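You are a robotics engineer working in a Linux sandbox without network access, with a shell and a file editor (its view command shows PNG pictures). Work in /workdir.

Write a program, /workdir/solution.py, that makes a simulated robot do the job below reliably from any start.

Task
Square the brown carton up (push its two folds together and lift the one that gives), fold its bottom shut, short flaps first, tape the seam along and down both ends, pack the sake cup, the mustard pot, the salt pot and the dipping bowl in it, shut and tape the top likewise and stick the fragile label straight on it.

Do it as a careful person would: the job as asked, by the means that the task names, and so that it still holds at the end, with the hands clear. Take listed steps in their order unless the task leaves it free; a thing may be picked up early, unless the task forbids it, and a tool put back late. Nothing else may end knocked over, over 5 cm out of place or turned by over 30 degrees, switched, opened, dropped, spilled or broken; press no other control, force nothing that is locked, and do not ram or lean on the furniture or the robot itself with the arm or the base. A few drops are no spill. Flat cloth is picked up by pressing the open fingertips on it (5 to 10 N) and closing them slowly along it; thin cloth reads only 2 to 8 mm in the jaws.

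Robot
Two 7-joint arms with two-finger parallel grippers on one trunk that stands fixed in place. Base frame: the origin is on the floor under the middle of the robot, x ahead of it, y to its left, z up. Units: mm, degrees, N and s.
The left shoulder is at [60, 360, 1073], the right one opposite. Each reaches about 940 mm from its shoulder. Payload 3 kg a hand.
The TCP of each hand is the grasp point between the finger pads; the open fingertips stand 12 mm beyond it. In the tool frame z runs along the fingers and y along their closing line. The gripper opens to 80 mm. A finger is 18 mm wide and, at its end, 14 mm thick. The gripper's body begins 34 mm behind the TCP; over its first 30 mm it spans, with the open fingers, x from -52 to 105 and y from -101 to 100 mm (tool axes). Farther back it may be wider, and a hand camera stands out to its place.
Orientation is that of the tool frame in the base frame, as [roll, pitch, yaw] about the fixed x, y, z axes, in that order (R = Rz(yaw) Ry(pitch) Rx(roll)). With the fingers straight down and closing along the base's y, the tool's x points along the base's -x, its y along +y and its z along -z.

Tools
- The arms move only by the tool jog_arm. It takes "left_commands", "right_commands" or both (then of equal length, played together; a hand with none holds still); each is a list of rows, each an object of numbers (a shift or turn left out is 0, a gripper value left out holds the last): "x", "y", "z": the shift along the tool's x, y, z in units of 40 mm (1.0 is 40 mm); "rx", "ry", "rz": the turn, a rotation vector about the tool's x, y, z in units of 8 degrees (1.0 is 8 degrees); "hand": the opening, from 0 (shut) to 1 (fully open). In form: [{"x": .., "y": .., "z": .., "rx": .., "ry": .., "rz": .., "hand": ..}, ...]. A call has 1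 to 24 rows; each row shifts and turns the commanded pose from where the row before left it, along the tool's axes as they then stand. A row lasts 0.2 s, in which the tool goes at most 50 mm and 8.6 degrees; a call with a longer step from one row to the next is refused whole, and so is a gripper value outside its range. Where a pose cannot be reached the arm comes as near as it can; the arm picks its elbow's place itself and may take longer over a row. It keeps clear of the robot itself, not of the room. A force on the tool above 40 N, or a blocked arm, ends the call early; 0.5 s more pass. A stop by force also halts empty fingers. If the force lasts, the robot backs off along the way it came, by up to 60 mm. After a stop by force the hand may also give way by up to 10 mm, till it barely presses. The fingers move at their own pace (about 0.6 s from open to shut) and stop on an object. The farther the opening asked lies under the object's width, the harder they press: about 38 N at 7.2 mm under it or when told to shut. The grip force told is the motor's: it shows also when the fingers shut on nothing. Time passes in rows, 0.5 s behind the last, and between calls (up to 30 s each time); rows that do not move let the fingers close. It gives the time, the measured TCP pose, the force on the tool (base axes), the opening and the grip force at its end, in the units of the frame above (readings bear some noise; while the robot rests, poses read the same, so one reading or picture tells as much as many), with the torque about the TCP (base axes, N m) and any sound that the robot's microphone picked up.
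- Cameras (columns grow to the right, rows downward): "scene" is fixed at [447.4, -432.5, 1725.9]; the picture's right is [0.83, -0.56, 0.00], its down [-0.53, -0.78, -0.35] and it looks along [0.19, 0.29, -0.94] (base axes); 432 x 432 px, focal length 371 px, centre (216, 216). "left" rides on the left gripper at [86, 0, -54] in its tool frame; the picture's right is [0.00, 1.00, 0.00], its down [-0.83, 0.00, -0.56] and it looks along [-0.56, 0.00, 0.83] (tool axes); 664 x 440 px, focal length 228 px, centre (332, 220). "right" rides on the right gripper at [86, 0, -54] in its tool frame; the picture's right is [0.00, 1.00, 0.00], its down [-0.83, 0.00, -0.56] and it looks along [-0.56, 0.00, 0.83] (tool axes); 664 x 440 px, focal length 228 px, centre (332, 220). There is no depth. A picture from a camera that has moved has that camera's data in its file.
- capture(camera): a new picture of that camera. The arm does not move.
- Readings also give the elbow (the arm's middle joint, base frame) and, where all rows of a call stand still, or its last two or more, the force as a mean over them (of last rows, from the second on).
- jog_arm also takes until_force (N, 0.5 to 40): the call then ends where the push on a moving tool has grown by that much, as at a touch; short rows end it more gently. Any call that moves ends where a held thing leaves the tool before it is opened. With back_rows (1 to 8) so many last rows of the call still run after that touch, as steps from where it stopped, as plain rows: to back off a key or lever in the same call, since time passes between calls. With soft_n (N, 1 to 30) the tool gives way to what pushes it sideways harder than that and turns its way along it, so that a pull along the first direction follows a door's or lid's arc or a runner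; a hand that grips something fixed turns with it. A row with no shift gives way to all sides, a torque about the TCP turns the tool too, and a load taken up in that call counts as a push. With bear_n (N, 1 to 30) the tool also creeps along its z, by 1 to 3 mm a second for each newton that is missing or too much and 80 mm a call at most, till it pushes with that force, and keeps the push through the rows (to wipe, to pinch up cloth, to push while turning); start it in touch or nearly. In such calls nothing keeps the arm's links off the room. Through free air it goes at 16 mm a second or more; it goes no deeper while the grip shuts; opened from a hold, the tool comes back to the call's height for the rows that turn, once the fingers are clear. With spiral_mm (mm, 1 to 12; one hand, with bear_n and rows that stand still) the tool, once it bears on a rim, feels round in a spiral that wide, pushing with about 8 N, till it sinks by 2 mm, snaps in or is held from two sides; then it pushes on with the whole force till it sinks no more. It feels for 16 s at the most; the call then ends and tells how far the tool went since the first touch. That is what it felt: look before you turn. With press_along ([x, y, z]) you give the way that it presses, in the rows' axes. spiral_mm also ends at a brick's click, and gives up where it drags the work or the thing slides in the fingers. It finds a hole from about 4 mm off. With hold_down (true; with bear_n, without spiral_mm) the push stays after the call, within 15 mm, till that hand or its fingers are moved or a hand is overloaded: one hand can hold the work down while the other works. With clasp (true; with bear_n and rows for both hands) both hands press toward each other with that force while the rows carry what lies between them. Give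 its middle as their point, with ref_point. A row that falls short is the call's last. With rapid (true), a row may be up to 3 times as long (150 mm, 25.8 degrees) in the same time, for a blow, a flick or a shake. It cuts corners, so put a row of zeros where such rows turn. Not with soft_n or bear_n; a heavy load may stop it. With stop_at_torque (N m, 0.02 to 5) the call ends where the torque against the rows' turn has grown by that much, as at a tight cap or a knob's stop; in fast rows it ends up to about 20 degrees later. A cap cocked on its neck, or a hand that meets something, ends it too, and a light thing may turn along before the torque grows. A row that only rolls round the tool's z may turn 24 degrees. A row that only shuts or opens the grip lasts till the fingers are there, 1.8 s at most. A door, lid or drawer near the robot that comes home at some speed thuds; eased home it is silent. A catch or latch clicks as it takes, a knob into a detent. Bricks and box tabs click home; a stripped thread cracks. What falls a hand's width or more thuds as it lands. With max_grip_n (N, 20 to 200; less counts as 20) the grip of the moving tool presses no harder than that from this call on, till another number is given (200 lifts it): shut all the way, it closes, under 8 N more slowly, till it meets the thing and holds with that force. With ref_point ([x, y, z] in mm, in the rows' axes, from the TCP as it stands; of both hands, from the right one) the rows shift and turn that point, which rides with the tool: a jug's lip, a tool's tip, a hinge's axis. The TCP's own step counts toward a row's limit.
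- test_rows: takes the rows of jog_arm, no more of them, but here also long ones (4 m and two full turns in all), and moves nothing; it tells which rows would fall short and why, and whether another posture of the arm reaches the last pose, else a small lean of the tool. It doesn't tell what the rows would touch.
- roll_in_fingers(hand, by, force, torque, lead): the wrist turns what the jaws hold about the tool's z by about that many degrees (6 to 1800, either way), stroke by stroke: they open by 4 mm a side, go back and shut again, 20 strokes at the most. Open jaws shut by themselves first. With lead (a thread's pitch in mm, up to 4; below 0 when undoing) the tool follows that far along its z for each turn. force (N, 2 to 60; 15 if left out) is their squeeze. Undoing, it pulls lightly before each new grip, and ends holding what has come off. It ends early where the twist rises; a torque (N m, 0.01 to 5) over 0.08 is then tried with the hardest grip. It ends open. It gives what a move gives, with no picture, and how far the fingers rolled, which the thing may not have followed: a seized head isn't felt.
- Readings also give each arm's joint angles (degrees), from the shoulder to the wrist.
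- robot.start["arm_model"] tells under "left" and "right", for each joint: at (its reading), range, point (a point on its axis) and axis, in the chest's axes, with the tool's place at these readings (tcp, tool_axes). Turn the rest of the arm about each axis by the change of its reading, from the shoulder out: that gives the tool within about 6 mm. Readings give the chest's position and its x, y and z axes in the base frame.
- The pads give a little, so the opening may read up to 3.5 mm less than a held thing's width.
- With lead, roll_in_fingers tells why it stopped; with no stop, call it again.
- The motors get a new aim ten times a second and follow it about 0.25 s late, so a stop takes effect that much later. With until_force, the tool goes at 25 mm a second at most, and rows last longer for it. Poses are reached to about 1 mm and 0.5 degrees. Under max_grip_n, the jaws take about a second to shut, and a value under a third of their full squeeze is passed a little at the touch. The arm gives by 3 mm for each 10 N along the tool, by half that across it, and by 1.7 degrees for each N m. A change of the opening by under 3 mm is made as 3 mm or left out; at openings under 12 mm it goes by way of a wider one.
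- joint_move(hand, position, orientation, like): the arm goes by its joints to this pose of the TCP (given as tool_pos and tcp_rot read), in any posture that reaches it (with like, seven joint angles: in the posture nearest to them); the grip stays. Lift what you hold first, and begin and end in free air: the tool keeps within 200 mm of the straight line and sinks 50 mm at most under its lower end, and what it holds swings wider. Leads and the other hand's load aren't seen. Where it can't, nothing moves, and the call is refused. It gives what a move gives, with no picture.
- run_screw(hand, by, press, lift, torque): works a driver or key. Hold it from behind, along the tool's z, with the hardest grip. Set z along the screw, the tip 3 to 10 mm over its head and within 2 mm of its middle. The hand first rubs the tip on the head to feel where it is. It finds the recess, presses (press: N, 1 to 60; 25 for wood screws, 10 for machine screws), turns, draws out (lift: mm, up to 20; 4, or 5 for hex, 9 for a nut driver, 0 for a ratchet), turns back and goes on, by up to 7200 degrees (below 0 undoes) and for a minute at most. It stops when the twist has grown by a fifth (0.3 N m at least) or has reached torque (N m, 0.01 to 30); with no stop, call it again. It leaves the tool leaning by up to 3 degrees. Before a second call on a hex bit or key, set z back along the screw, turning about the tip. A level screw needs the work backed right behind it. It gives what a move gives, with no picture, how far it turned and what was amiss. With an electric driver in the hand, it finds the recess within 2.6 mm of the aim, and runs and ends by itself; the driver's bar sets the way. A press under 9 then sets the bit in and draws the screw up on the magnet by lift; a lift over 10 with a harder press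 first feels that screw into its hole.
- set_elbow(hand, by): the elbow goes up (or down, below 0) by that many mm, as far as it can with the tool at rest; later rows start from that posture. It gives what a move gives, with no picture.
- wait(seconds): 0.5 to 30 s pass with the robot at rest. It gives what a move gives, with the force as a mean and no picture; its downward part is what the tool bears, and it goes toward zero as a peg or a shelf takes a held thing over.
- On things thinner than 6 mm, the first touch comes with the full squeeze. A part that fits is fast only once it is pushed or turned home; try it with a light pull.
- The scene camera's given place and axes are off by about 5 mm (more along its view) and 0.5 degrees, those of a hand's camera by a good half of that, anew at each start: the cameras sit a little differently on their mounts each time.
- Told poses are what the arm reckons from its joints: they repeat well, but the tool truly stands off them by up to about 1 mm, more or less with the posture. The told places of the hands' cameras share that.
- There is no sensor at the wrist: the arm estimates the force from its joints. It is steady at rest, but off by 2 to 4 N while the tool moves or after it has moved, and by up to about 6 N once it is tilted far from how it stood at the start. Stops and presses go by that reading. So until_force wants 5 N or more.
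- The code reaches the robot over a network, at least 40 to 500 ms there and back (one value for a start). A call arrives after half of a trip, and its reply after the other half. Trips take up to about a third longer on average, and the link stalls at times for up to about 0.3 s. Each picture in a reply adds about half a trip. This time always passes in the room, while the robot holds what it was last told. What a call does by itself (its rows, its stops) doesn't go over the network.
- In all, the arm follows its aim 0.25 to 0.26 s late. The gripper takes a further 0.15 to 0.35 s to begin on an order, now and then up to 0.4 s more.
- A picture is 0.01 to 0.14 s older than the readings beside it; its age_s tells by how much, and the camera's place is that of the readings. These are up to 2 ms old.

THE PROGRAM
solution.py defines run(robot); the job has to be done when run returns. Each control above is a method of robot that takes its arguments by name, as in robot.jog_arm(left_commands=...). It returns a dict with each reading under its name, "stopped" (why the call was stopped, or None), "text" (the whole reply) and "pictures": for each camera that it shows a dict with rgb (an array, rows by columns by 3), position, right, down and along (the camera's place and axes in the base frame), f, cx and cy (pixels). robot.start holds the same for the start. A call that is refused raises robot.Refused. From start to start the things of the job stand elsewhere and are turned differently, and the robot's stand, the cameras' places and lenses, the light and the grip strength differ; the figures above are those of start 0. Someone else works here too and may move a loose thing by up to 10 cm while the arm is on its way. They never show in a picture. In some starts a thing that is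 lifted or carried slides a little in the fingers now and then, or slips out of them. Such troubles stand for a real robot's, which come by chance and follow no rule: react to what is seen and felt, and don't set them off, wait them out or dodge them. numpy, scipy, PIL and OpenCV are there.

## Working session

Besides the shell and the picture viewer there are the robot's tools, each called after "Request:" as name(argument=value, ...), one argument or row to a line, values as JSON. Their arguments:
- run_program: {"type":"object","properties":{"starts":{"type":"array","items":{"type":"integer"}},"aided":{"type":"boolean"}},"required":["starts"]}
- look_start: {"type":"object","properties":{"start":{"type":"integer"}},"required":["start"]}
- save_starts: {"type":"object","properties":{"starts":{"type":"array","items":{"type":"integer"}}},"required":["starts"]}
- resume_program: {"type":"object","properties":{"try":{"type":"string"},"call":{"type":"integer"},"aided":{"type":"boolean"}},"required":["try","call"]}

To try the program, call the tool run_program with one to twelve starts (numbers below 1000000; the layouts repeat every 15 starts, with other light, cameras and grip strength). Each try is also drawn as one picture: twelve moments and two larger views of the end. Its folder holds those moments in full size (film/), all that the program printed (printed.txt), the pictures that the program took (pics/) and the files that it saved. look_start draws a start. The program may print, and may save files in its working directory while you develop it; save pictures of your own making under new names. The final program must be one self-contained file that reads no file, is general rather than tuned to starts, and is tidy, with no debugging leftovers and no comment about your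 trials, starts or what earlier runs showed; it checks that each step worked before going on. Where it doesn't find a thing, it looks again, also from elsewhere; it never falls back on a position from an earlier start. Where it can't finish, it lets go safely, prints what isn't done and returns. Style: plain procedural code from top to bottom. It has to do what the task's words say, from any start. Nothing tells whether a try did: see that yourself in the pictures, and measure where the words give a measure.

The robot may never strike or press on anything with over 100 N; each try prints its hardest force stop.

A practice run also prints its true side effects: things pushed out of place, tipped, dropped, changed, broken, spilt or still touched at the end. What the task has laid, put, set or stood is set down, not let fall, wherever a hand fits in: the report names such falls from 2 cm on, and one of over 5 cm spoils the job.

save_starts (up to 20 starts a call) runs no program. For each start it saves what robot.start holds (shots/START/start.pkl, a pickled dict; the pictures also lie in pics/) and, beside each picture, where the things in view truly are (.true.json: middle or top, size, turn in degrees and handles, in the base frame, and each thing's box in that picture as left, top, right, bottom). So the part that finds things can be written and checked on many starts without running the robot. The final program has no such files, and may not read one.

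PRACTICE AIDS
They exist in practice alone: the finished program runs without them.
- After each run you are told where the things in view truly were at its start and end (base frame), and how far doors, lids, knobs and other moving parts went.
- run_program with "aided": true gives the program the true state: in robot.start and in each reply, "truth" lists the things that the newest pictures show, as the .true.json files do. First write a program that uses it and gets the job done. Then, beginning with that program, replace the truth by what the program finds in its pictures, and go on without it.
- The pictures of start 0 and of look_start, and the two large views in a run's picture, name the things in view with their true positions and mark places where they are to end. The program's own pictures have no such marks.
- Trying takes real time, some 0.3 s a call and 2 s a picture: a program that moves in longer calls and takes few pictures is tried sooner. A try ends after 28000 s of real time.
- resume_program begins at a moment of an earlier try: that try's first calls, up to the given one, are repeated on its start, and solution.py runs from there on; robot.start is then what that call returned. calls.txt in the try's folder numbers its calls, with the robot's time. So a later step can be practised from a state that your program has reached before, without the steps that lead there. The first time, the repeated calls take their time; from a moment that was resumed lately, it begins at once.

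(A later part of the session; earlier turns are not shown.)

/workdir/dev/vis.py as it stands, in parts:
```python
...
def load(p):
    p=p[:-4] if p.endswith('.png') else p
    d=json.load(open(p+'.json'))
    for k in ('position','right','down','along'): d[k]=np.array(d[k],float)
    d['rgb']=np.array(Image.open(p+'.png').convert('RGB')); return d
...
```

```bash
cd /workdir/dev; for f in e4 e8 e10 e12; do echo "#### $f"; cat $f.py; done
```

```text
#### e4
def lean(d,t,cam=-1):
    """tool leaning t degrees from straight down toward d; camera on the trailing side"""
    return frame(-Z*cs(t)+d*sn(t),y=np.cross(Z,d)*-cam)
def run(robot):
    begin(robot)
    t=S['T']['brown carton']; c=A(*t['centre']); c[2]=740; y0=t['yaw']
    u=rot(Z,y0)@X
    piv0=c+u*105
    y1=-25; u1=rot(Z,y1)@X; C=A(655,-170,740)
    def P(al,be,pre,tl=0,tr=0,k=0,m=0):
        u=rot(Z,y0+(y1-y0)*k)@X; piv=piv0+(C+u1*(30+75*m)-piv0)*k
        th=al+be; bis=u*cs((be-al)/2)+Z*sn((be-al)/2); e=3.5*sn(th/2)
        RL=lean(u,tl); RR=lean(-u,tr)
        a=piv+Z*3.5+210*(-cs(al)*u+sn(al)*Z)-bis*(e-pre*.75); b=piv+Z*3.5+150*(cs(be)*u+sn(be)*Z)+bis*(e-pre*.25)
        return (a-RL@A(-9,0,9),RL),(b-RR@A(-9,0,4),RR)
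    l,r=P(0,2,-20)
    go(left=(l[0]+Z*40,l[1],50),right=(r[0]+Z*40,r[1],50))
    go(left=l,right=r,mm=20); brief('down')
    l,r=P(0,2,26); go(left=l,right=r,mm=4); brief('push'); cap('scene'); cstate()
    for seq in [[(5,2,26),(12,2,24),(18,4,16),(22,12,6),(27,22,3)],[(35,35,2,15,5),(45,45,1,25,10)],[(45,45,1,25,10,k/6) for k in range(1,7)],[(53,53,1,28,15,1),(62,62,1,30,20,1)],[(53,53,1,28,15,1),(45,45,1,25,10,1)],[(35,55,1,30,5,1,.25),(25,65,1,30,0,1,.5),(12,78,1,30,0,1,.75),(2,88,1,30,0,1,1)]]:
        Q=[P(*a) for a in seq]; l,r=Q[-1]; go(left=[q[0] for q in Q],right=[q[1] for q in Q],mm=9,deg=4); brief(f'{seq[-1]}'); cstate()
    say()
    u=u1; v=np.cross(Z,u)
    go(left=(l[0]-u*40+Z*10,l[1]),mm=8); brief('left off'); cstate()
    RL=lean(u,25); top=C-u*55+Z*(157+14.7)
    go(left=[(C-u*160+Z*200,RL,66),(top+Z*20,RL)]); cap('scene'); cstate()
    go(left=(top-Z*5,RL),mm=5); brief('press'); cstate()
    go(right=(r[0]+u*20+Z*60,r[1],0),mm=15); brief('right off'); cap('scene'); cstate()
    O=C-v*50.5
    RR=lean(v,80)
    go(right=[(O-v*130+u*100+Z*250,lean(-u,0)),(O-v*150+Z*200,lean(v,45)),(O-v*120-u*135+Z*102,RR)]); say(); cap('right');cap('scene'); cstate()
#### e8
def run(robot):
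    begin(robot)
    p,R=cmd('left'); q,Q=cmd('right'); u=rot(Z,-25)@X
    go(right=[(q+u*60-Z*12,Q),(q+u*60+Z*60,Q,80),(A(720,-400,980),Q)],mm=15); log('released','scene')
    go(left=[(p+Z*80,R),(A(640,200,1020),frame(-Y*sn(70)-Z*cs(70),x=-X)),(A(660,200,1000),frame(-Y*sn(85)-Z*cs(85),x=Z),80)]); joints()
    c=S['T']['brown carton']; u=rot(Z,c['yaw'])@X; v=np.cross(Z,u); B=A(*S['T']['brown carton back wall']['centre']); h=B[2]-740
    R0=frame(v,x=-u); g=B+u*40-v*97.5
    go(right=[(g-v*60+Z*120,lean(v,10)),tip(g-v*60,R0)]); joints()
    go(right=tip(g,R0),mm=15); log('at','right')
    go(right=tip(g,R0,0)); log('pinch'); joints()
    U=-Y; W=X; C=A(690,-100,740); g1=C+W*76.75+U*40; dy=-90-c['yaw']
    P=[]
    for k in np.linspace(0,1,13):
        p=g+(g1-g)*k; p[2]=740+223*sn(90*k)+h*cs(90*k)+5
        P.append(tip(p,rot(Z,dy*k)@rot(u,-90*k)@R0))
    go(right=P[:7],mm=15,deg=5); log('half','left'); joints()
    go(right=P[7:],mm=15,deg=5); log('up','left'); joints()
    go(right=(P[-1][0]-Z*8,P[-1][1]),mm=3); log('down')
    H=172.5
    L=lambda a,b,c: C+U*a+W*b+Z*(H+c)
    RL=frame(U*sn(85)-Z*cs(85),x=Z)
    def plough(a,w=0,o=70):
        r=48-12*a/90
        return tip(L(-105+r*sn(a)-3.5*cs(a),w,r*cs(a)+3.5*sn(a)),RL,o,off=(-9,0,12))
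    a=plough(0)
    go(left=(a[0]-U*85+W*10,RL,70)); log('before','left')
    for d in (40,20,0): go(left=(a[0]-U*d+W*d/8,RL),mm=8); log(f'd{d}')
    for a in (15,30,45,60,75,90,97,103): go(left=plough(a),mm=6); log(f'a{a}')
    joints(); cap('left'); cap('right'); cap('scene')
#### e10
def run(robot):
    begin(robot)
    U=-Y; W=X; C=A(690,-102,740); H=172.5
    L=lambda a,b,c: C+U*a+W*b+Z*(H+c)
    def plough(s,a,o=60):
        dn=max(8,a-88); R=frame(-s*U*cs(dn)-Z*sn(dn),x=Z)
        r=np.interp(a,(0,80,100,135),(54,37,34,24))
        return tip(L(s*(105-r*sn(a)+3.5*cs(a)),0,r*cs(a)+3.5*sn(a)),R,o,off=(-9,0,12))
    def both(f,args,tag,**kw):
        go(left=[f(-1,a) for a in args],right=[f(1,a) for a in args],**kw); log(tag)
    a=plough(-1,0)
    go(left=(a[0]-U*75,a[1],60),mm=20); log('left out','left')
    go(left=[plough(-1,a) for a in (0,15,30,45,60,75,90,100)],mm=7); log('A')
    p,R=cmd('right'); go(right=[(p+Z*3,R)]+[(p+Z*3,R,40)]*3+[(p+Z*60,R,40)],mm=15); log('rel')
    a=plough(1,0)
    go(right=[(A(740,-300,1030),frame(-Z,x=X+Y),60),(a[0]+U*60+Z*30,a[1]),(a[0]+U*20,a[1])])
    go(right=[plough(1,a) for a in (0,15,30,45,60,75,90,100)],mm=7); log('B')
    for a in (110,120,128,135): both(plough,[a],f'{a}',mm=4,deg=4)
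    for w in (0,30,30):
        if w: note(robot.wait(seconds=w)); log('held')
        both(plough,[120,105,90,70,55],'off',mm=8,deg=6)
        note(robot.wait(seconds=10)); log('later')
        if S['n']<20: both(plough,[70,90,105,120,135],'on',mm=5,deg=4)
    joints(); cap('left')
#### e12
def run(robot):
    begin(robot); cap('left')
    C,U=box(); W=np.cross(Z,U); H=176
    L=lambda a,b,c: C+U*a+W*b+Z*(H+c)
    p,R=cmd('right'); q,Q=cmd('left')
    go(right=[(p+U*50+Z*20,R),(p+U*70+Z*100,R)],left=[(q-U*50+Z*20,Q),(q-U*130+Z*60,Q)],mm=15)
    R1=frame(-Z,x=-U); g=L(30,76.75,47)
    RL=lean(rot(Z,-70)@X,38)
    go(left=[(A(660,180,1020),frame(-Y*sn(60)-Z*cs(60),x=-X)),(A(680,130,1020),RL,26)]); joints()
    go(right=[(A(740,-280,1050),frame(-Z,x=X+Y),40),tip(g+Z*50,R1)])
    go(right=tip(g,R1),mm=12); go(right=tip(g,R1,0)); log('pinch')
    Rs=[rot(Z,a) for a in np.linspace(0,67,8)]
    go(right=[tip(C+Q@(g-C)+Z,Q@R1) for Q in Rs],mm=15,deg=5)
    p,R=cmd('right'); go(right=[(p,R,40)]*3+[(p+Z*50,R,40)],mm=15); log('rel','left')
    C,U=box(); W=np.cross(Z,U); print(C,U)
    def pl(s,a):
        r=np.interp(a,(0,90),(62,52))
        return tip(L(0,s*(75-r*sn(a)+3.5*cs(a)),r*cs(a)+3.5*sn(a)),lean(-s*W,38),70,off=(-9 if a<52 else 9,0,12))
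    def pl(s,a):
        R=lean(-s*W,38); r=np.interp(a,(0,90),(56,50)); n=3.5+9*abs(sn(a-52))
        return tip(L(0,s*(75-r*sn(a)+n*cs(a)),r*cs(a)+n*sn(a)),R,70)
    def lp(a):
        r=62; n=3.5
        return tip(L(-60,62-r*sn(a)+n*cs(a),r*cs(a)+n*sn(a)),RL,20,off=(9,0,12))
    a=pl(-1,0); b=pl(1,0)
    go(right=[(p+Z*70-W*150,frame(-Z,x=-U-W)),(a[0]-W*50+Z*60,a[1],70),(a[0]-W*20,a[1])]); go(left=(b[0]+W*20,b[1],70)); joints(); log('ready','left')
    for a in (0,20,40,55,70,85,96):
        go(left=pl(1,a),right=pl(-1,a),mm=6,deg=4); log(f'{a}')
    note(robot.wait(seconds=20))
    go(left=[pl(1,70),pl(1,40),lp(35)],mm=10,deg=4); log('off')
    for a in (55,70,80,90,95):
        go(left=lp(a),mm=6,deg=4); log(f'{a}')
    joints()
    p,R=cmd('right'); go(right=[(p+Z*30-W*40,R),(A(740,-440,980),DOWN)],mm=20); log('right off','right'); gstate(); log('s','scene')
    g=S['T']['red tape gun']; f=rot(Z,g['yaw'])@X; b=np.cross(Z,f)
    p=A(*g['centre'])+f*GA-b*17; R=frame(-Z,y=b)
    go(right=(p+Z*60,R,50),mm=20); go(right=(p,R),mm=15); go(right=(p,R,0)); joints()
    go(right=(p+Z*150,R),mm=15)
    go(right=[(A(760,-380,1060),frame(-Z+W,y=U+W)),gunpose(L(150,-150,30),-U,5),gunpose(L(150,0,30),-U,5)],mm=25,deg=6); joints(); log('gun','right'); gstate(); log('s','scene'); gstate(); cap('left')
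```

```bash
cd /workdir/dev; for f in e13 e16 e15 e17 e20; do echo "#### $f"; cat $f.py; done; cat kin.py; cat vis.py
```

```text
#### e13
def run(robot):
    begin(robot); cap('scene')
    C=A(691,-101.5,740); U=rot(Z,-20)@X; W=np.cross(Z,U); H=179.5
    L=lambda a,b,c: C+U*a+W*b+Z*(H+c)
    G=lambda u,z,lam: gunpose(L(u,0,z),-U,lam)
    go(right=G(140,-52,5),mm=15); log('low'); f0=force('right')
    for u in (126,122,120,118,116): go(right=G(u,-52,5),mm=4); log(f'u{u}')
    log('p','scene'); gstate()
    for z in (-40,-20,0): go(right=G(117,z,5),mm=5); log(f'z{z}')
    for a in (30,60,90): go(right=G(108.5+9*cs(a),9*sn(a),5+a/9),mm=3); log(f'a{a}')
    for u in (90,60,30,0): go(right=G(u,9,15),mm=6); log(f'u{u}')
    log('p','scene'); gstate(); cap('left'); cap('right')
    p,R=cmd('left'); go(left=(p+Z*15,R),mm=5); log('left up','left')
    go(left=(p+Z*80+W*80,R),mm=15); log('left up','left'); print([t['name'] for t in S['r']['truth']])
#### e16
def run(robot):
    begin(robot); cap('scene')
    C=A(691,-101.5,740); U=rot(Z,-20)@X; W=np.cross(Z,U); H=179.5
    L=lambda a,b,c: C+U*a+W*b+Z*(H+c)
    G=lambda u,z,lam: gunpose(L(u,0,z),-U,lam)
    R=lean(-W,30); LA=76
    go(left=tip(L(0,58,30),R,70,off=(9,0,12)),mm=15); go(left=tip(L(0,58,-7),R,70,off=(9,0,12)),mm=5); log('hold','left')
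    go(right=[G(u,9,l) for u,l in ((-40,30),(-80,45),(-108.5,55))],mm=10,deg=3); log('u','left')
    go(right=[G(-108.5-9*sn(a),9*cs(a),55+(LA-55)*a/90) for a in (30,60,90)],mm=6); log('a')
    for z in range(-10,-61,-10): go(right=G(-116,z,LA),mm=5); log(f'z{z}')
    joints(); log('p','scene'); gstate()
    for l in (70,65,60,55,50,45,40): go(right=G(-116-max(0,42-l)*.45,-60,l),mm=6); log(f'l{l}')
    go(right=G(-160,-60,37),mm=10); log('away')
    go(right=gunpose(L(-190,-60,-110),-U,0),mm=20); cap('right')
#### e15
def run(robot):
    begin(robot); cap('scene')
    C=A(693,-101.5,740); U=rot(Z,-19)@X; W=np.cross(Z,U); H=179.5
    L=lambda a,b,c: C+U*a+W*b+Z*(H+c)
    f=rot(Z,1)@X; b=np.cross(Z,f); p=A(821,-478,769)+f*GA-b*17; R=frame(-Z,y=b)
    go(right=[gunpose(L(-160,0,40),-U,20),gunpose(L(-40,-170,40),-U,5),(A(740,-400,1060),frame(-Z+W,y=U+W)),(p+Z*150,R),(p+Z*15,R)],mm=25,deg=6); log('over','right'); gstate()
    go(right=(p-Z*5,R),mm=3,until_force=6); log('down'); print(cmd('right')[0]-p)
    p,R=cmd('right'); go(right=[(p,R,60)]*4+[(p+Z*120,R)],mm=20); log('off','right'); gstate()
    q,Q=cmd('left'); go(left=(q+Z*80+W*80,Q))
    go(right=campose(L(-200,-80,60),L(-100,0,-20))); joints(); cap('right')
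    go(right=campose(L(0,-160,160),L(0,0,0))); cap('right')
    go(right=campose(L(190,-130,40),L(200,0,-30))); joints(); cap('right')
#### e17
def run(robot):
    begin(robot); cap('right')
    C,U=box(); W=np.cross(Z,U); print(C,U)
    def clasp(s,c,dn,roll,gap,o=60):
        R=lean(-s*W,90-dn); p,R,_=tip(s*W*(78.5+gap+9*abs(sn(dn))),R)
        Q=rot(W,roll); return c+Q@p,Q@R,o
    def both(f,args,tag,cam=None,**kw):
        go(left=[f(1,*a) for a in args],right=[f(-1,*a) for a in args],**kw); log(tag,cam)
    c=C+Z*100
    both(clasp,[(c+Z*90,50,0,50),(c,40,0,20)],'ready','left'); joints()
    both(clasp,[(c,40,0,-3)],'clasp',mm=5)
    both(clasp,[(c+Z*70,0,0,-3.5)],'lift',mm=10,deg=5); joints()
    for r in (45,90,135,180): both(clasp,[(c+Z*70,0,r,-3.5)],f'r{r}',deg=6)
    joints()
    C=A(680,-100,740); c=C+Z*79.5
    both(clasp,[(c+Z*60,-12,180,-3.5),(c+Z*20,-24,180,-3.3)],'low',mm=10,deg=5)
    both(clasp,[(c-Z*2,-24,180,-3.3)],'set',mm=4); joints()
    both(clasp,[(c,-24,180,30),(c+Z*130,-24,180,70)],'off','left',mm=15)
    C,U=box(); print(C,U); U=-U; W=np.cross(Z,U); H=104.5
    L=lambda a,b,c: C+U*a+W*b+Z*(H+c)
    def sp(s,a,up=0):
        r=np.interp(a,(0,90),(54,50)); n=9*abs(cs(a-15))
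        return tip(L(0,s*(75+r*sn(a)-n*cs(a)),r*cs(a)+n*sn(a)+up),lean(-s*W,15),70)
    go(left=tip(L(0,120,140),frame(-W-Z*1.5,x=-U)),right=tip(L(0,-120,140),frame(W-Z*1.5,x=-U))); joints()
    both(sp,[(-8,45)],'over'); joints()
    both(sp,[(-8,0)],'in',mm=10)
    for a in (15,30,45,60,75,88): both(sp,[(a,)],f'{a}',mm=6)
    both(sp,[(60,),(40,),(20,),(10,50)],'off','right',mm=10); joints()
#### e20
def pots(C,U):
    W=np.cross(Z,U)
    for n in ('dipping bowl','salt pot','sake cup','mustard pot'):
        t=S['T'].get(n)
        d=A(*t['centre'])-box()[0]
        if abs(d@U)<120: print('      ',n[:4],np.round([d@U,d@W,d[2]]),t['tilt'],end=';')
    print()
def run(robot):
    begin(robot); cap('right')
    C,U=box(); U=-U; W=np.cross(Z,U); H=101
    L=lambda a,b,c: C+U*a+W*b+Z*(H+c)
    q,Q=cmd('left'); R1=frame(-Z,x=-W); g=L(106.75,0,47)
    go(left=(q+W*150+Z*60,Q),right=tip(g+Z*60,R1,40))
    go(right=tip(g,R1),mm=12); go(right=tip(g,R1,0)); log('pinch')
    C1=A(676,-200,740)
    go(right=[tip(C+(C1-C)*k+rot(Z,-67*k)@(g-C)+Z,rot(Z,-67*k)@R1) for k in np.linspace(0,1,8)],mm=15,deg=5)
    p,R=cmd('right'); go(right=[(p,R,40)]*3+[(p+Z*60,R,40)],mm=15); log('rel','right')
    C,U=box(); U=-U; W=np.cross(Z,U); print(C,U)
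    def both(f,args,tag,cam=None,**kw):
        go(left=[f(-1,*a) for a in args],right=[f(1,*a) for a in args],**kw); log(tag,cam)
    def sp(s,a,up=0):
        r=np.interp(a,(0,90),(54,50)); n=9*abs(cs(a-15))
        return tip(L(s*(105+r*sn(a)-n*cs(a)),0,r*cs(a)+n*sn(a)+up),lean(-s*U,15),60)
    both(sp,[(-12,50)],'over'); joints()
    both(sp,[(-12,0)]+[(a,) for a in (0,15,30,45,60)],'60',mm=8)
    both(sp,[(30,),(10,),(10,60)],'off','right',mm=10)
    go(right=(A(640,-420,1000),DOWN))
    C,U=box(); U=-U; W=np.cross(Z,U)
    def tool(az,t): return lean(rot(Z,az)@X,t,cam=1)
    def turn(h,p,a0,a1,t0,t1,o=None):
        q=cmd(h)[0]; return [(q+(p-q)*k,tool(a0+(a1-a0)*k,t0+(t1-t0)*k),o) for k in (.25,.5,.75,1)]
    T=A(650,110,0); LH=A(560,380,1000)
    go(left=(LH,DOWN))
    for n,h,u,w,t,ps,sweep in (('dipping bowl',35,32,-40,30,17,1),('salt pot',39,-32,-40,30,17,1),('sake cup',41,0,-43,30,0,0),('mustard pot',43,38,2,20,18,0)):
        if n!='dipping bowl':
            az,tl=(-18,42) if n=='salt pot' else (180,0); R=tool(az,tl)
            P=A(*S['T'][n]['centre']); P[2]=740+h-8
            go(left=turn('left',P+Z*130,180,az,0,tl,80)+[(P+Z*60,R)],right=(A(600,-300,1050),DOWN)); cap('left')
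            P=A(*S['T'][n]['centre']); P[2]=740+h-8; T[2]=P[2]
            go(left=[(P+Z*50,R),(P,R)],mm=15); go(left=(P,R,0),max_grip_n=20)
            go(left=[(P+Z*55,R),(T+Z*55,R),(T,R)],mm=15); go(left=(T,R,80)); go(left=[(T+Z*130,R)]); go(left=turn('left',LH,az,180,tl,0))
        P=A(*S['T'][n]['centre']); P[2]=740+h-4; R=tool(130,t)
        go(right=turn('right',P+Z*220,180,130,0,t,80)+[(P+Z*60,R)]); cap('right')
        P=A(*S['T'][n]['centre']); P[2]=740+h-4
        go(right=[(P+Z*50,R),(P,R)],mm=15); go(right=(P,R,0),max_grip_n=20); joints()
        R1=lean(-W,t,cam=1)
        def at(u,w,ps,z):
            Q=rot(W,-np.sign(u)*ps); return C+U*u+W*w+Z*(7+14*sn(ps))+Q@Z*z,Q@R1
        p,Q=at(u,w,ps,h-4)
        go(right=[(P+Z*200,R),(p+Z*190+W*24,Q)],mm=30); log('above','right')
        for z in (60,30,10,0): go(right=(p+Z*z+W*z/8,Q),mm=10); log(f'z{z}')
        pots(C,U); joints()
        o=S['r']['right_width']+12; go(right=(p,Q,o)); go(right=(p+Z*30,Q),mm=10); log('rel'); pots(C,U)
        if sweep:
            s=np.sign(u)
            def sw(ps,z,o):
                Q=rot(W,-s*ps); return C+W*w+Z*(z+60)-Q@Z*60,Q@R1,o
            go(right=[sw(-12,75,0)]*3); go(right=sw(-12,44,0),mm=8); log('in'); go(right=sw(8,44,0),deg=4); log('roll')
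            go(right=[sw(8,44,o) for o in range(6,49,6)]); log('open'); go(right=sw(0,80,40),mm=10); pots(C,U)
        p,Q=cmd('right'); go(right=(p+Z*170+W*20,Q),mm=20); log('out','right'); pots(C,U)
import numpy as np, pickle
from lib0 import *
AM=pickle.load(open('/workdir/shots/0/start.pkl','rb'))['arm_model']
CH=A(0,0,1073.2)
def rod(k,a):
    K=np.array([[0,-k[2],k[1]],[k[2],0,-k[0]],[-k[1],k[0],0]]); return np.eye(3)+np.sin(a)*K+(1-np.cos(a))*K@K
M={h:dict(at=np.array(m['at']),pt=np.array(m['point'])+CH,ax=np.array([unit(a) for a in m['axis']]),tcp=np.array(m['tcp'])+CH,R=np.array(m['tool_axes']).T,lim=np.array(m['range'])) for h,m in AM.items()}
def fk(h,q):
    m=M[h]; R=np.eye(3); t=np.zeros(3); P=[];K=[]
    for i in range(7):
        P.append(R@m['pt'][i]+t); K.append(R@m['ax'][i])
        Q=rod(m['ax'][i],np.radians(q[i]-m['at'][i])); t=t+R@(m['pt'][i]-Q@m['pt'][i]); R=R@Q
    return R@m['tcp']+t,R@m['R'],np.array(P),np.array(K)
HOME=A(10,10,0,110,0,60,0)
def ik(h,p,R,q=None,it=60,pull=0.0):
    q=HOME.copy() if q is None else np.array(q,float); lim=M[h]['lim']
    for i in range(it):
        pp,RR,P,K=fk(h,q)
        e=np.r_[(p-pp)/300,Rot.from_matrix(R@RR.T).as_rotvec()]
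        if np.linalg.norm(e)<1e-3: break
        J=np.vstack([np.cross(K,pp-P).T/300,K.T]); W=np.ones(7)
        for _ in range(2):
            Jw=J*W; dq=np.degrees(Jw.T@np.linalg.solve(Jw@Jw.T+1e-3*np.eye(6),e))
            bad=((q<=lim[:,0]+1e-6)&(dq<0))|((q>=lim[:,1]-1e-6)&(dq>0))
            if not bad.any(): break
            W[bad]=0
        dq*=min(1,20/max(abs(dq).max(),1e-9)); q=np.clip(q+dq,lim[:,0],lim[:,1])
    return q,np.linalg.norm(e)*300
def margin(h,q):
    l=M[h]['lim'].copy(); l[3,0]=27
    return min((q-l[:,0]).min(),(l[:,1]-q).min())
def track(h,poses,q=None):
    q=HOME.copy() if q is None else q; out=[]
    cur=fk(h,q)[:2]
    for b in poses:
        worst=0;mg=99
        for p,R,_ in interp(cur,b,nsteps(cur,b,40,8)):
            q,e=ik(h,p,R,q); worst=max(worst,e); mg=min(mg,margin(h,q))
        out.append((q,worst,mg)); cur=b
    return out
if __name__=='__main__':
    print(fk('right',[59,37,-27,118,-29,6,69])[0],fk('left',[35,58,-32,69,-1,59,93])[0])
    # top taping: travel direction angle td, box centre, grip tilt g
    def gunpose(roller,t,up,lam,g,ga=-60):
        f=-up*cs(lam)-t*sn(lam); b=-t*cs(lam)+up*sn(lam); n=np.cross(f,b)
        R=frame(-n*cs(g)+f*sn(g),y=b)
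        return roller+f*(ga-143)+b*33,R
    for g in (0,30,50):
      for c in (A(680,-100,840),A(680,-280,840)):
        for td in (180,150,120,90,60):
            t=rot(Z,td)@X
            P=[gunpose(c-t*117+Z*40,t,Z,10,g),gunpose(c-t*117-Z*50,t,Z,10,g),gunpose(c-t*105+Z*12,t,Z,15,g),gunpose(c+t*105+Z*12,t,Z,50,g),gunpose(c+t*117-Z*60,t,Z,50,g)]
            o=track('right',P)
            print(g,c[1],td,' | '.join(f"{e:.0f}/{m:.0f}" for q,e,m in o),o[1][0].round(),o[4][0].round(),P[4][0].round())
import numpy as np, cv2, json
from PIL import Image
def load(p):
    p=p[:-4] if p.endswith('.png') else p
    d=json.load(open(p+'.json'))
    for k in ('position','right','down','along'): d[k]=np.array(d[k],float)
    d['rgb']=np.array(Image.open(p+'.png').convert('RGB')); return d
def proj(c,P):
    d=np.asarray(P,float)-c['position']; z=d@c['along']
    return np.stack([c['cx']+c['f']*(d@c['right'])/z,c['cy']+c['f']*(d@c['down'])/z],-1)
def ray(c,u,v):
    d=c['along']+c['right']*(u-c['cx'])/c['f']+c['down']*(v-c['cy'])/c['f']; return d/np.linalg.norm(d)
def onz(c,u,v,z):
    d=ray(c,u,v); return c['position']+d*(z-c['position'][2])/d[2]
def rect(c,o,a,b,ar,br,s,grid=20):
    """columns along a, rows along -b"""
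    aa=np.arange(ar[0],ar[1],1/s); bb=np.arange(br[1],br[0],-1/s)
    P=np.asarray(o,float)+aa[None,:,None]*a+bb[:,None,None]*b
    uv=(proj(c,P)-.5).astype(np.float32)
    uv[(P-c['position'])@c['along']<1]=-1
    im=cv2.remap(c['rgb'],uv[...,0],uv[...,1],cv2.INTER_CUBIC)
    if grid:
        ov=im.copy()
        for t in range(int(np.ceil(ar[0]/grid))*grid,int(ar[1]),grid):
            x=int((t-ar[0])*s); cv2.line(ov,(x,0),(x,im.shape[0]),(0,255,255),1)
        for t in range(int(np.ceil(br[0]/grid))*grid,int(br[1]),grid):
            y=int((br[1]-t)*s); cv2.line(ov,(0,y),(im.shape[1],y),(0,255,255),1)
        im=cv2.addWeighted(im,.75,ov,.25,0)
        for t in range(int(np.ceil(ar[0]/grid))*grid,int(ar[1]),grid):
            cv2.putText(im,str(t),(int((t-ar[0])*s)+1,10),0,.35,(255,255,0),1)
        for t in range(int(np.ceil(br[0]/grid))*grid,int(br[1]),grid):
            cv2.putText(im,str(t),(0,int((br[1]-t)*s)-1),0,.35,(255,255,0),1)
    return im
def save(im,n='a'): Image.fromarray(im).save(f'/workdir/v/{n}.png')
def tri(obs):
    M=np.zeros((3,3));b=np.zeros(3)
    for c,u,v in obs:
        d=ray(c,u,v); Q=np.eye(3)-np.outer(d,d); M+=Q; b+=Q@c['position']
    return np.linalg.solve(M,b)
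```

View /workdir/v/lay.png

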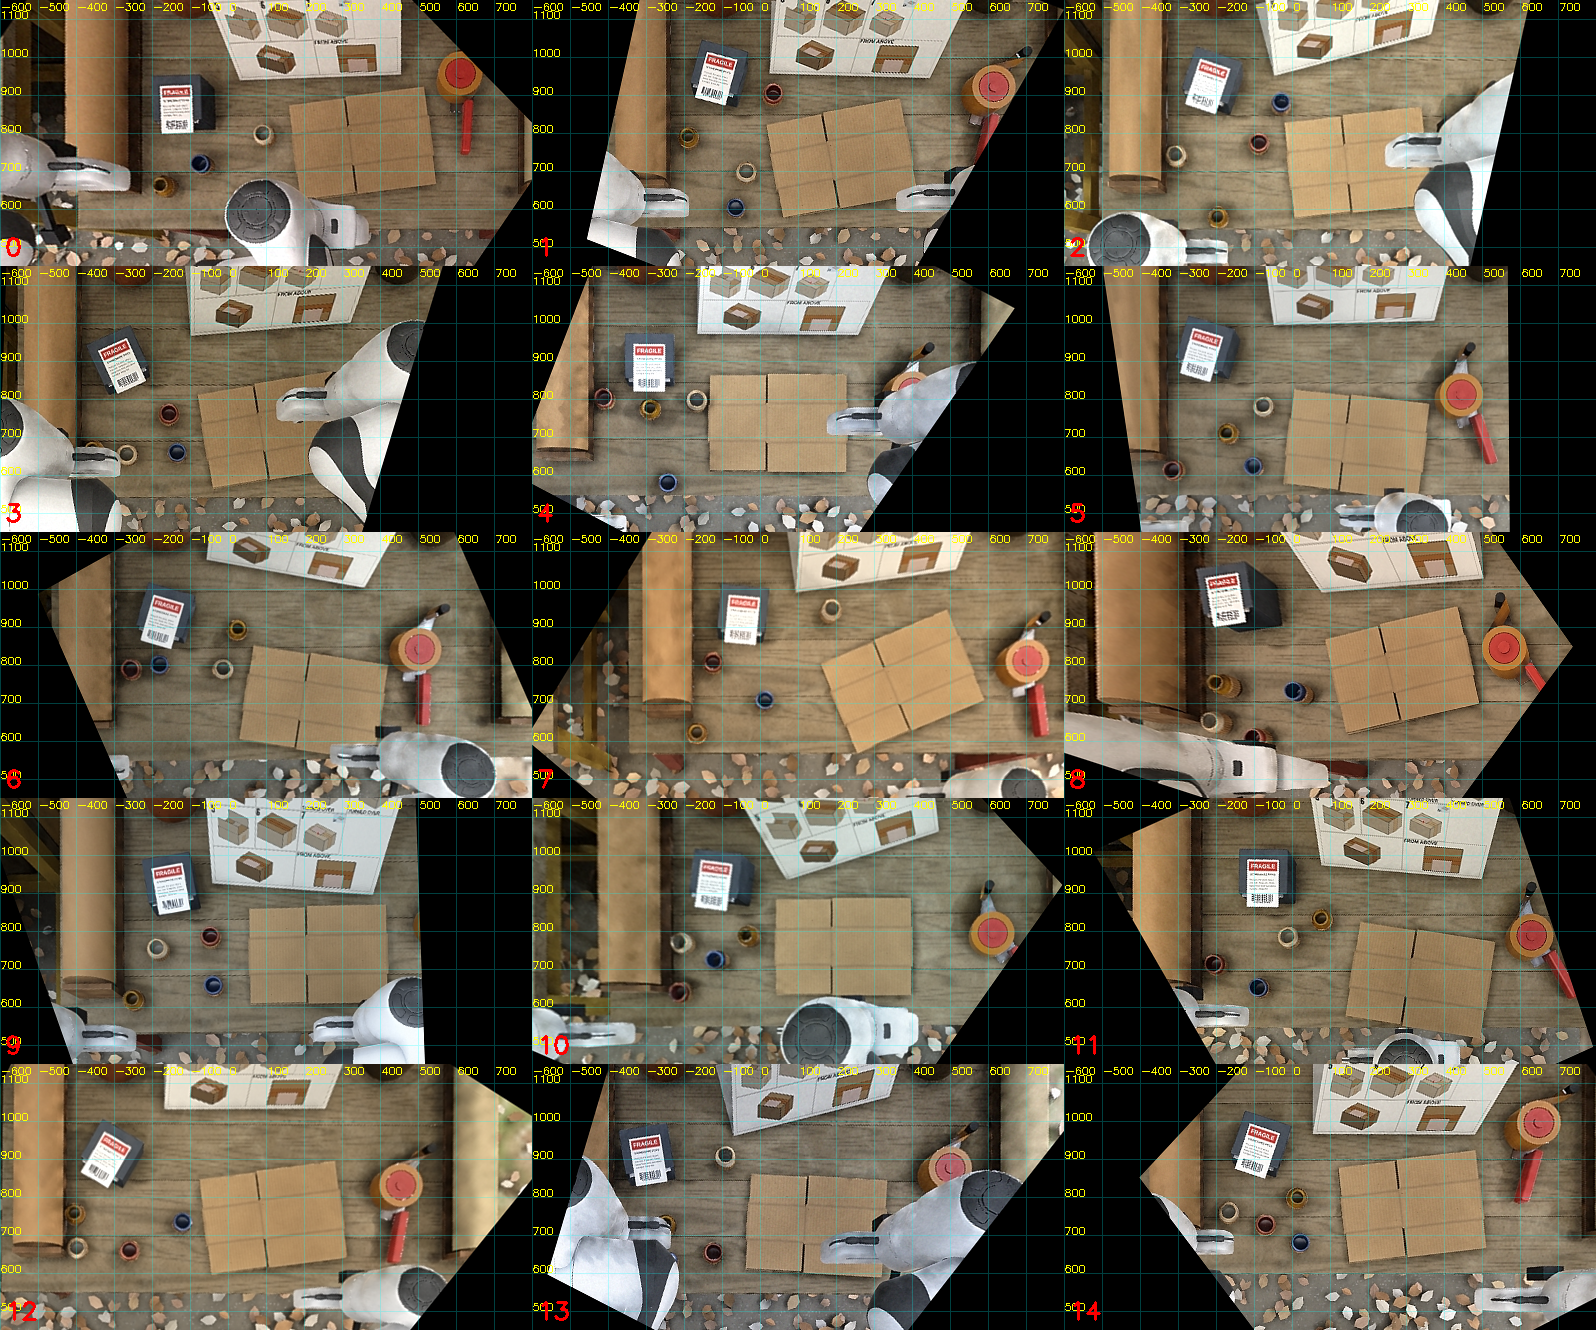

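View /workdir/start0/pics/000_scene.png

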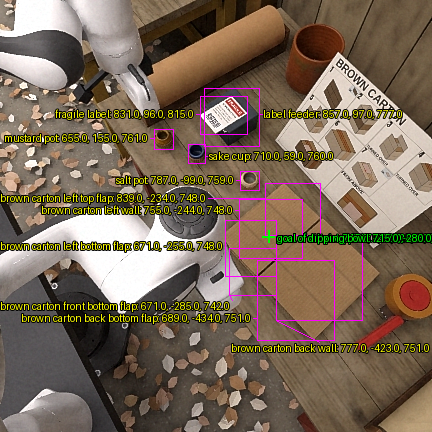

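```bash
cd /workdir; ls runs | tail -5; ls shots/0 shots/0/pics; cat shots/0/pics/*scene.true.json; cat dev/last; cat dev/lay.py; cat dev/mont.py
```

```text
033_start13
034_start13
035_start13
036_start13
037_start13
shots/0:
pics
start.pkl

shots/0/pics:
000_left.json
000_left.png
000_left.true.json
000_right.json
000_right.png
000_right.true.json
000_scene.json
000_scene.png
000_scene.true.json
{"time_s": 0.0, "things": [{"name": "brown carton", "centre": [759.0, -274.0, 742.0], "size": [210.0, 101.0, 4.0], "yaw": -83.0, "tilt": 0, "foot_top_z": [740.0, 743.0]}, {"name": "sake cup", "centre": [710.0, 59.0, 760.0], "size": [51.0, 51.0, 41.0], "yaw": 129.0, "tilt": 0, "foot_top_z": [740.0, 781.0], "box": [188, 144, 205, 163]}, {"name": "brown carton inside", "top": [715.0, -280.0, 818.0], "size": [198.0, 138.0], "yaw": -83.0}, {"name": "mustard pot", "centre": [655.0, 155.0, 761.0], "size": [55.0, 55.0, 43.0], "yaw": -132.0, "tilt": 0, "foot_top_z": [740.0, 783.0], "box": [154, 129, 173, 149]}, {"name": "salt pot", "centre": [787.0, -99.0, 759.0], "size": [55.0, 55.0, 39.0], "yaw": -110.0, "tilt": 0, "foot_top_z": [740.0, 779.0], "box": [240, 171, 259, 190]}, {"name": "dipping bowl", "centre": [639.0, -90.0, 757.0], "size": [55.0, 55.0, 35.0], "yaw": -165.0, "tilt": 0, "foot_top_z": [740.0, 775.0]}, {"name": "fragile label", "centre": [831.0, 96.0, 815.0], "size": [76.0, 114.0, 0.0], "yaw": -88.0, "tilt": 0, "foot_top_z": [814.0, 816.0], "box": [200, 96, 247, 134]}, {"name": "brown carton left bottom flap", "centre": [671.0, -255.0, 748.0], "handles": [[644.0, -282.0, 749.0]], "moves": "turns", "axis": [0.12, -0.99, 0.03], "pivot": [709.0, -250.0, 748.0], "now": 0.0, "shut_open": [90.0, 0.0], "box": [225, 220, 276, 276]}, {"name": "brown carton front bottom flap", "centre":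 [671.0, -285.0, 742.0], "handles": [[637.0, -255.0, 742.0]], "moves": "turns", "axis": [-0.12, 0.99, 0.0], "pivot": [709.0, -280.0, 742.0], "now": 0.0, "shut_open": [90.0, 0.0], "box": [229, 248, 276, 295]}, {"name": "brown carton back bottom flap", "centre": [689.0, -434.0, 751.0], "handles": [[664.0, -471.0, 751.0]], "moves": "turns", "axis": [0.12, -0.99, 0.0], "pivot": [727.0, -429.0, 751.0], "now": 0.0, "shut_open": [90.0, 0.0], "box": [257, 260, 334, 340]}, {"name": "brown carton left wall", "centre": [755.0, -244.0, 748.0], "moves": "turns", "axis": [-0.99, -0.12, 0.0], "pivot": [764.0, -319.0, 749.0], "now": 2.0, "shut_open": [90.0, 0.0], "box": [239, 199, 302, 258]}, {"name": "label feeder", "centre": [857.0, 97.0, 777.0], "size": [120.0, 118.0, 75.0], "yaw": -88.0, "tilt": 0, "foot_top_z": [740.0, 815.0], "box": [204, 88, 259, 146]}, {"name": "brown carton back wall", "centre": [777.0, -423.0, 751.0], "moves": "turns", "axis": [-0.99, -0.12, 0.0], "pivot": [791.0, -527.0, 749.0], "now": 178.0, "shut_open": [90.0, 0.0], "box": [276, 235, 362, 320]}, {"name": "brown carton left top flap", "centre": [839.0, -234.0, 748.0], "handles": [[869.0, -230.0, 748.0]], "moves": "turns", "axis": [-0.12, 0.99, -0.03], "pivot": [802.0, -238.0, 748.0], "now": 0.0, "shut_open": [90.0, 0.0], "box": [265, 183, 320, 235]}]}#!/bin/bash
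cd /workdir; d=$(ls -d runs/* | tail -1); echo $d; cut -c1-${1:-220} $d/printed.txt
from vis import *
import glob, json
ims=[]
for s in range(15):
    fs=sorted(glob.glob(f'/workdir/shots/{s}/pics/*scene.png'))
    c=load(fs[0]); im=rect(c,(0,0,740),np.array([0,-1.,0]),np.array([1.,0,0]),(-600,800),(450,1150),.38,100)
    cv2.putText(im,str(s),(5,255),0,.8,(255,0,0),2); ims.append(im)
W=np.vstack([np.hstack(ims[i:i+3]) for i in range(0,15,3)]); save(W,'lay'); print(W.shape)
#!/usr/bin/env python3
"""mont.py out cols scale files... ; file may be name:x0,y0,x1,y1 ; suffix @r rotates 180"""
import sys
from PIL import Image, ImageDraw
out,cols,sc=sys.argv[1],int(sys.argv[2]),float(sys.argv[3])
ims=[]
for f in sys.argv[4:]:
    r=f.endswith('@r'); f=f[:-2] if r else f
    n,_,c=f.partition(':'); im=Image.open(n).convert('RGB')
    if c: im=im.crop(tuple(map(int,c.split(','))))
    im=im.resize((int(im.width*sc),int(im.height*sc)),Image.BICUBIC)
    if r: im=im.rotate(180)
    ImageDraw.Draw(im).text((3,3),n.split('/')[-1],fill=(255,255,0),stroke_width=1,stroke_fill=(0,0,0)); ims.append(im)
w=max(i.width for i in ims);h=max(i.height for i in ims)
W=Image.new('RGB',(w*min(cols,len(ims)),h*((len(ims)+cols-1)//cols)))
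for k,i in enumerate(ims): W.paste(i,((k%cols)*w,(k//cols)*h))
W.save('/workdir/v/'+out+'.png'); print(W.size)
```

```bash
cd /workdir; ls runs/037_start13 runs/037_start13/pics | head -40; cat shots/0/pics/000_left.json; echo; for s in 0 1 2 3 4 5; do python3 -c "
import json,glob
for f in sorted(glob.glob('shots/$s/pics/*[te].json')):
    if 'true' in f: continue
    d=json.load(open(f)); print(f,d['f'],d['cx'],d['cy'],[round(a) for a in d['position']])"; done; python3 dev/mont.py a 2 1 shots/0/pics/*left.png shots/1/pics/*left.png shots/2/pics/*right.png shots/3/pics/*right.png
```

```text
runs/037_start13:
calls.txt
film
film.png
pics
printed.txt
solution.py

runs/037_start13/pics:
212_right.json
212_right.png
218_right.json
218_right.png
223_right.json
223_right.png
227_right.json
227_right.png
232_right.json
232_right.png
245_right.json
245_right.png
249_left.json
249_left.png
251_left.json
251_left.png
252_right.json
252_right.png
{"position": [505.0, 99.5, 1124.8], "right": [0.0002, 1.0, -0.0011], "down": [0.8267, 0.0004, 0.5626], "along": [0.5626, -0.0011, -0.8267], "f": 227.8, "cx": 332.0, "cy": 220.0, "age_s": 0.035}
shots/0/pics/000_left.json 227.8 332.0 220.0 [505, 100, 1125]
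shots/0/pics/000_right.json 227.8 332.0 220.0 [421, -288, 1100]
shots/0/pics/000_scene.json 370.8 216.0 216.0 [447, -432, 1726]
shots/1/pics/000_left.json 227.8 332.0 220.0 [458, 239, 1097]
shots/1/pics/000_right.json 227.8 332.0 220.0 [472, -329, 1068]
shots/1/pics/000_scene.json 485.8 216.0 216.0 [440, 60, 1721]
shots/2/pics/000_left.json 227.8 332.0 220.0 [388, 240, 1114]
shots/2/pics/000_right.json 227.8 332.0 220.0 [550, -224, 1134]
shots/2/pics/000_scene.json 414.8 216.0 216.0 [449, 78, 1802]
shots/3/pics/000_left.json 227.8 332.0 220.0 [483, 324, 1138]
shots/3/pics/000_right.json 227.8 332.0 220.0 [589, -144, 1092]
shots/3/pics/000_scene.json 447.2 216.0 216.0 [460, 138, 1760]
shots/4/pics/000_left.json 227.8 332.0 220.0 [412, 398, 1105]
shots/4/pics/000_right.json 227.8 332.0 220.0 [593, -161, 1066]
shots/4/pics/000_scene.json 481.9 216.0 216.0 [543, 208, 1761]
shots/5/pics/000_left.json 227.8 332.0 220.0 [405, 265, 1088]
shots/5/pics/000_right.json 227.8 332.0 220.0 [430, -211, 1037]
shots/5/pics/000_scene.json 460.2 216.0 216.0 [557, -81, 1797]
(1328, 880)
```

View /workdir/v/a.png

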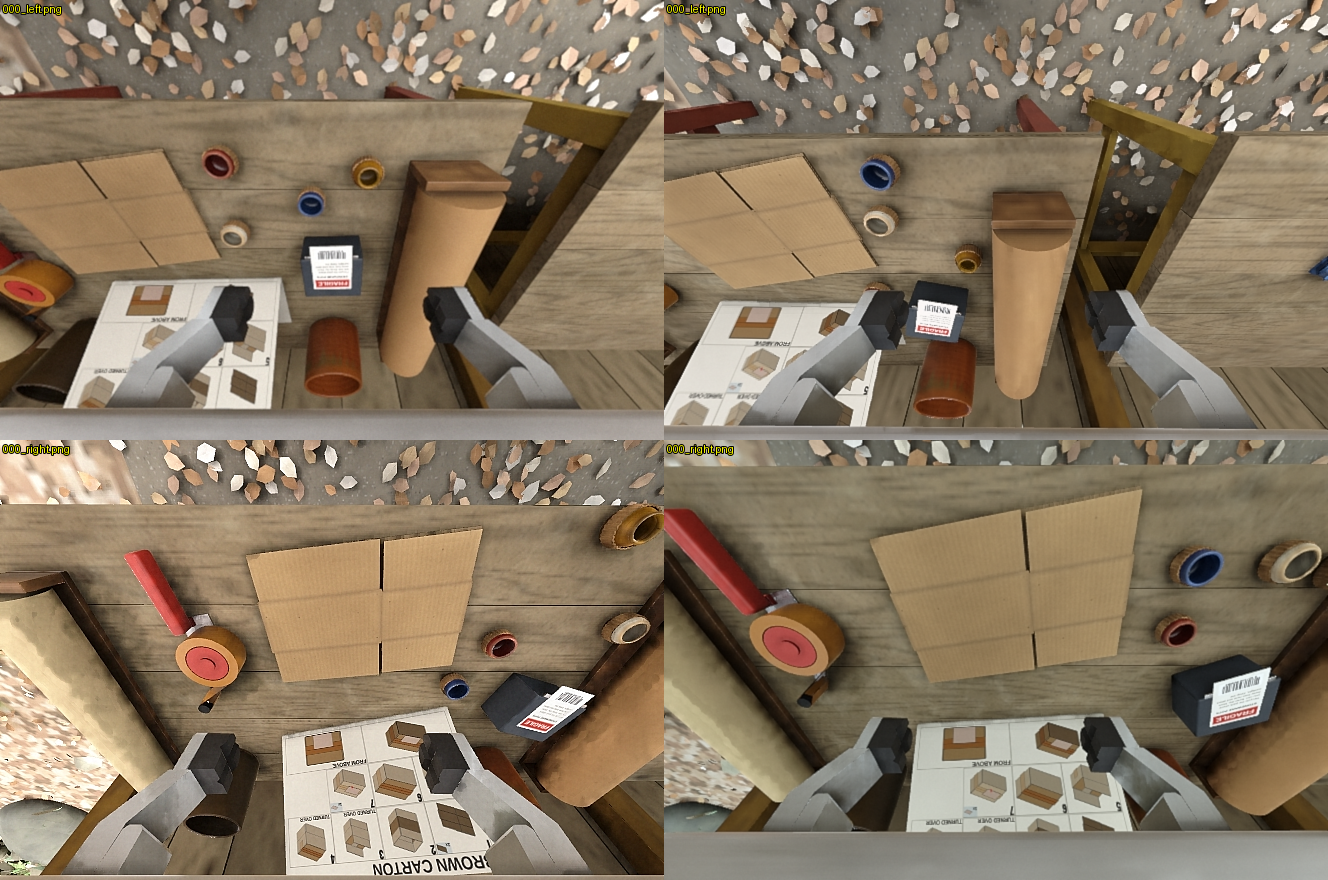

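```bash
cd /workdir; ls runs/031_start13/film; cut -c1-200 runs/031_start13/printed.txt; python3 -c "
import pickle;d=pickle.load(open('shots/0/start.pkl','rb'));print(d.keys());print(d['arm_model'])"
```

```text
00_353s.png
01_353s.png
02_372s.png
03_372s.png
04_372s.png
05_394s.png
06_394s.png
07_415s.png
08_415s.png
09_415s.png
10_424s.png
11_424s.png
[692.5 -97.5 740. ] [ 0.93969262 -0.34202014  0.        ]
3 ready: L[-1,0,-4] R[-3,-2,-3] C[664,-169,866]/-20/90 bb=90 bt=2 fb=90 lb=90 lw=87 rb=90
   q [11, 59, 11, 67, 45, 66, -117] [-6, 30, 14, 119, 82, 37, -135] w 59.8 59.8 0.1 0.0
4 clasp: L[4,6,-3] R[-6,-8,-2] C[663,-168,866]/-20/90 bb=90 fb=90 lb=90 lw=87 rb=90
5 lift: L[0,8,-6] R[-7,-10,-5] C[662,-168,897]/-20/90 bb=90 fb=90 lb=90 lw=87 rb=90
   q [-2, 71, 28, 58, 62, 85, -123] [-20, 36, 22, 118, 101, 71, -156] w 59.8 59.8 0.0 0.1
6 r45: L[2,5,-3] R[-9,-10,-3] C[658,-165,906]/-20/90 bb=90 fb=90 lb=90 lw=87 rb=90 rt=2
7 r90: L[2,5,-6] R[-8,-11,-4] C[657,-166,914]/-19/90 bb=90 fb=90 lb=90 lw=87 rb=90
8 r135: L[1,7,-5] R[-7,-10,-6] C[662,-168,920]/160/90 bb=90 fb=90 lb=90 lw=87 rb=90
9 r180: L[2,7,-4] R[-7,-12,-5] C[670,-170,920]/160/90 bb=90 fb=90 lb=90 lw=87 rb=90
   q [4, 69, 17, 57, 71, 89, 56] [-25, 37, 27, 118, 98, 68, 24] w 59.8 60.2 0.2 0.6
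10 low: L[2,6,-3] R[-6,-9,-2] C[656,-172,792]/160/90 bb=90 bt=3 fb=90 lb=90 lw=88 rb=90
11 set: L[2,6,-3] R[-7,-10,-3] C[656,-172,792]/160/90 bb=90 fb=90 lb=90 lw=88 rb=90
   q [11, 65, 9, 65, 61, 74, 54] [-16, 38, 23, 118, 93, 46, 27] w 59.8 59.8 0.0 0.0
13 off: L[-1,-1,-4] R[-3,-2,-4] C[656,-172,792]/160/90 bb=90 fb=90 lb=90 lw=88 rb=90
[679. -99. 740.] [-0.93969262  0.34202014  0.        ]
   q [15, 41, 7, 73, 32, 69, -12] [-13, 9, 23, 125, 45, 38, -5] w 59.8 59.8 0.0 0.0
15 over: L[-1,-1,0] R[0,-2,-1] C[656,-172,792]/160/90 bb=90 fb=90 lw=88 rb=90
   q [20, 44, 12, 72, 7, 62, -84] [-10, 20, 28, 116, 4, 37, -58] w 69.7 70.0 0.2 0.0
16 in: L[0,-1,0] R[0,-1,0] C[656,-172,792]/160/90 bb=90 fb=90 lb=90 lw=88
17 15: L[-2,-5,0] R[1,4,-1] C[654,-172,793]/160/90 bb=90 bt=-13 fb=90 ft=-13 lw=88 rb=90
18 30: L[-2,-6,2] R[2,5,3] C[654,-172,792]/160/90 bb=90 bt=-25 fb=90 ft=-25 lb=90 lw=88
19 45: L[-2,-6,5] R[1,4,4] C[654,-172,792]/160/90 bb=90 bt=-40 fb=90 ft=-40 lb=90 lw=88
20 60: L[-1,-3,6] R[0,2,4] C[654,-172,792]/160/90 bb=90 bt=-57 fb=90 ft=-56 lb=90 lw=88
21 75: L[0,-4,4] R[0,3,3] C[654,-172,792]/160/90 bb=90 bt=-71 fb=90 ft=-72 lb=90 lw=88
22 88: L[0,-2,4] R[1,0,4] C[654,-172,792]/160/90 bb=90 bt=-86 fb=90 ft=-86 lb=90 lw=88
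24 off: L[0,0,0] R[-1,-1,0] C[654,-172,792]/160/90 bb=90 bt=-42 fb=90 ft=-42 lb=90 lw=88
   q [20, 43, 12, 73, 8, 63, -86] [-12, 18, 28, 117, 6, 38, -60] w 69.7 70.0 0.0 0.1
dict_keys(['stopped', 'text', 'time_s', 'left_tool_pos', 'left_tcp_rot', 'left_force', 'left_torque', 'left_width', 'left_grasp_force', 'left_joint angles', 'left_elbow', 'right_tool_pos', 'right_tcp_rot', 'right_force', 'right_torque', 'right_width', 'right_grasp_force', 'right_joint angles', 'right_elbow', 'chest position', 'chest axes', 'pictures', 'arm_model'])
{'left': {'at': [20.68, 7.65, 5.72, 108.94, -0.86, 63.43, 26.72], 'range': [[-164.0, 164.0], [-99.0, 99.0], [-164.0, 164.0], [6.0, 174.0], [-164.0, 164.0], [-33.0, 179.0], [-209.0, 119.0]], 'point': [[60.0, 360.0, 0.0], [60.0, 360.0, 0.0], [99.4, 345.1, 313.2], [172.6, 308.7, 302.3], [512.8, 138.7, 204.4], [512.8, 138.7, 204.4], [591.5, 99.1, 97.4]], 'axis': [[0.0, 0.0, -1.0], [0.3532, 0.9355, 0.0], [-0.1246, 0.047, -0.9911], [0.4439, 0.896, -0.0133], [-0.7989, 0.4024, 0.4471], [0.4499, 0.8931, 0.0001], [-0.0003, 0.0, 1.0]], 'slides': [False, False, False, False, False, False, False], 'tcp': [591.5, 99.1, -2.6], 'tool_axes': [[-1.0, 0.0003, -0.0003], [0.0003, 1.0, 0.0], [0.0003, 0.0, -1.0]]}, 'right': {'at': [4.36, -14.63, 4.6, 138.62, 1.37, 55.91, 7.96], 'range': [[-164.0, 164.0], [-99.0, 99.0], [-164.0, 164.0], [6.0, 174.0], [-164.0, 164.0], [-33.0, 179.0], [-209.0, 119.0]], 'point': [[60.0, -360.0, 0.0], [60.0, -360.0, 0.0], [-19.6, -366.1, 305.8], [59.3, -353.4, 326.5], [419.8, -300.6, 180.0], [419.8, -300.6, 180.0], [507.1, -288.3, 73.1]], 'axis': [[0.0, 0.0, 1.0], [-0.076, 0.9971, 0.0], [-0.2518, -0.0192, 0.9676], [-0.153, 0.988, -0.0202], [0.8206, 0.1156, -0.5596], [-0.1398, 0.9902, -0.0004], [0.0011, -0.0003, -1.0]], 'slides': [False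, False, False, False, False, False, False], 'tcp': [507.2, -288.3, -26.9], 'tool_axes': [[-1.0, -0.0013, -0.0011], [-0.0013, 1.0, -0.0003], [0.0011, -0.0003, -1.0]]}}
```

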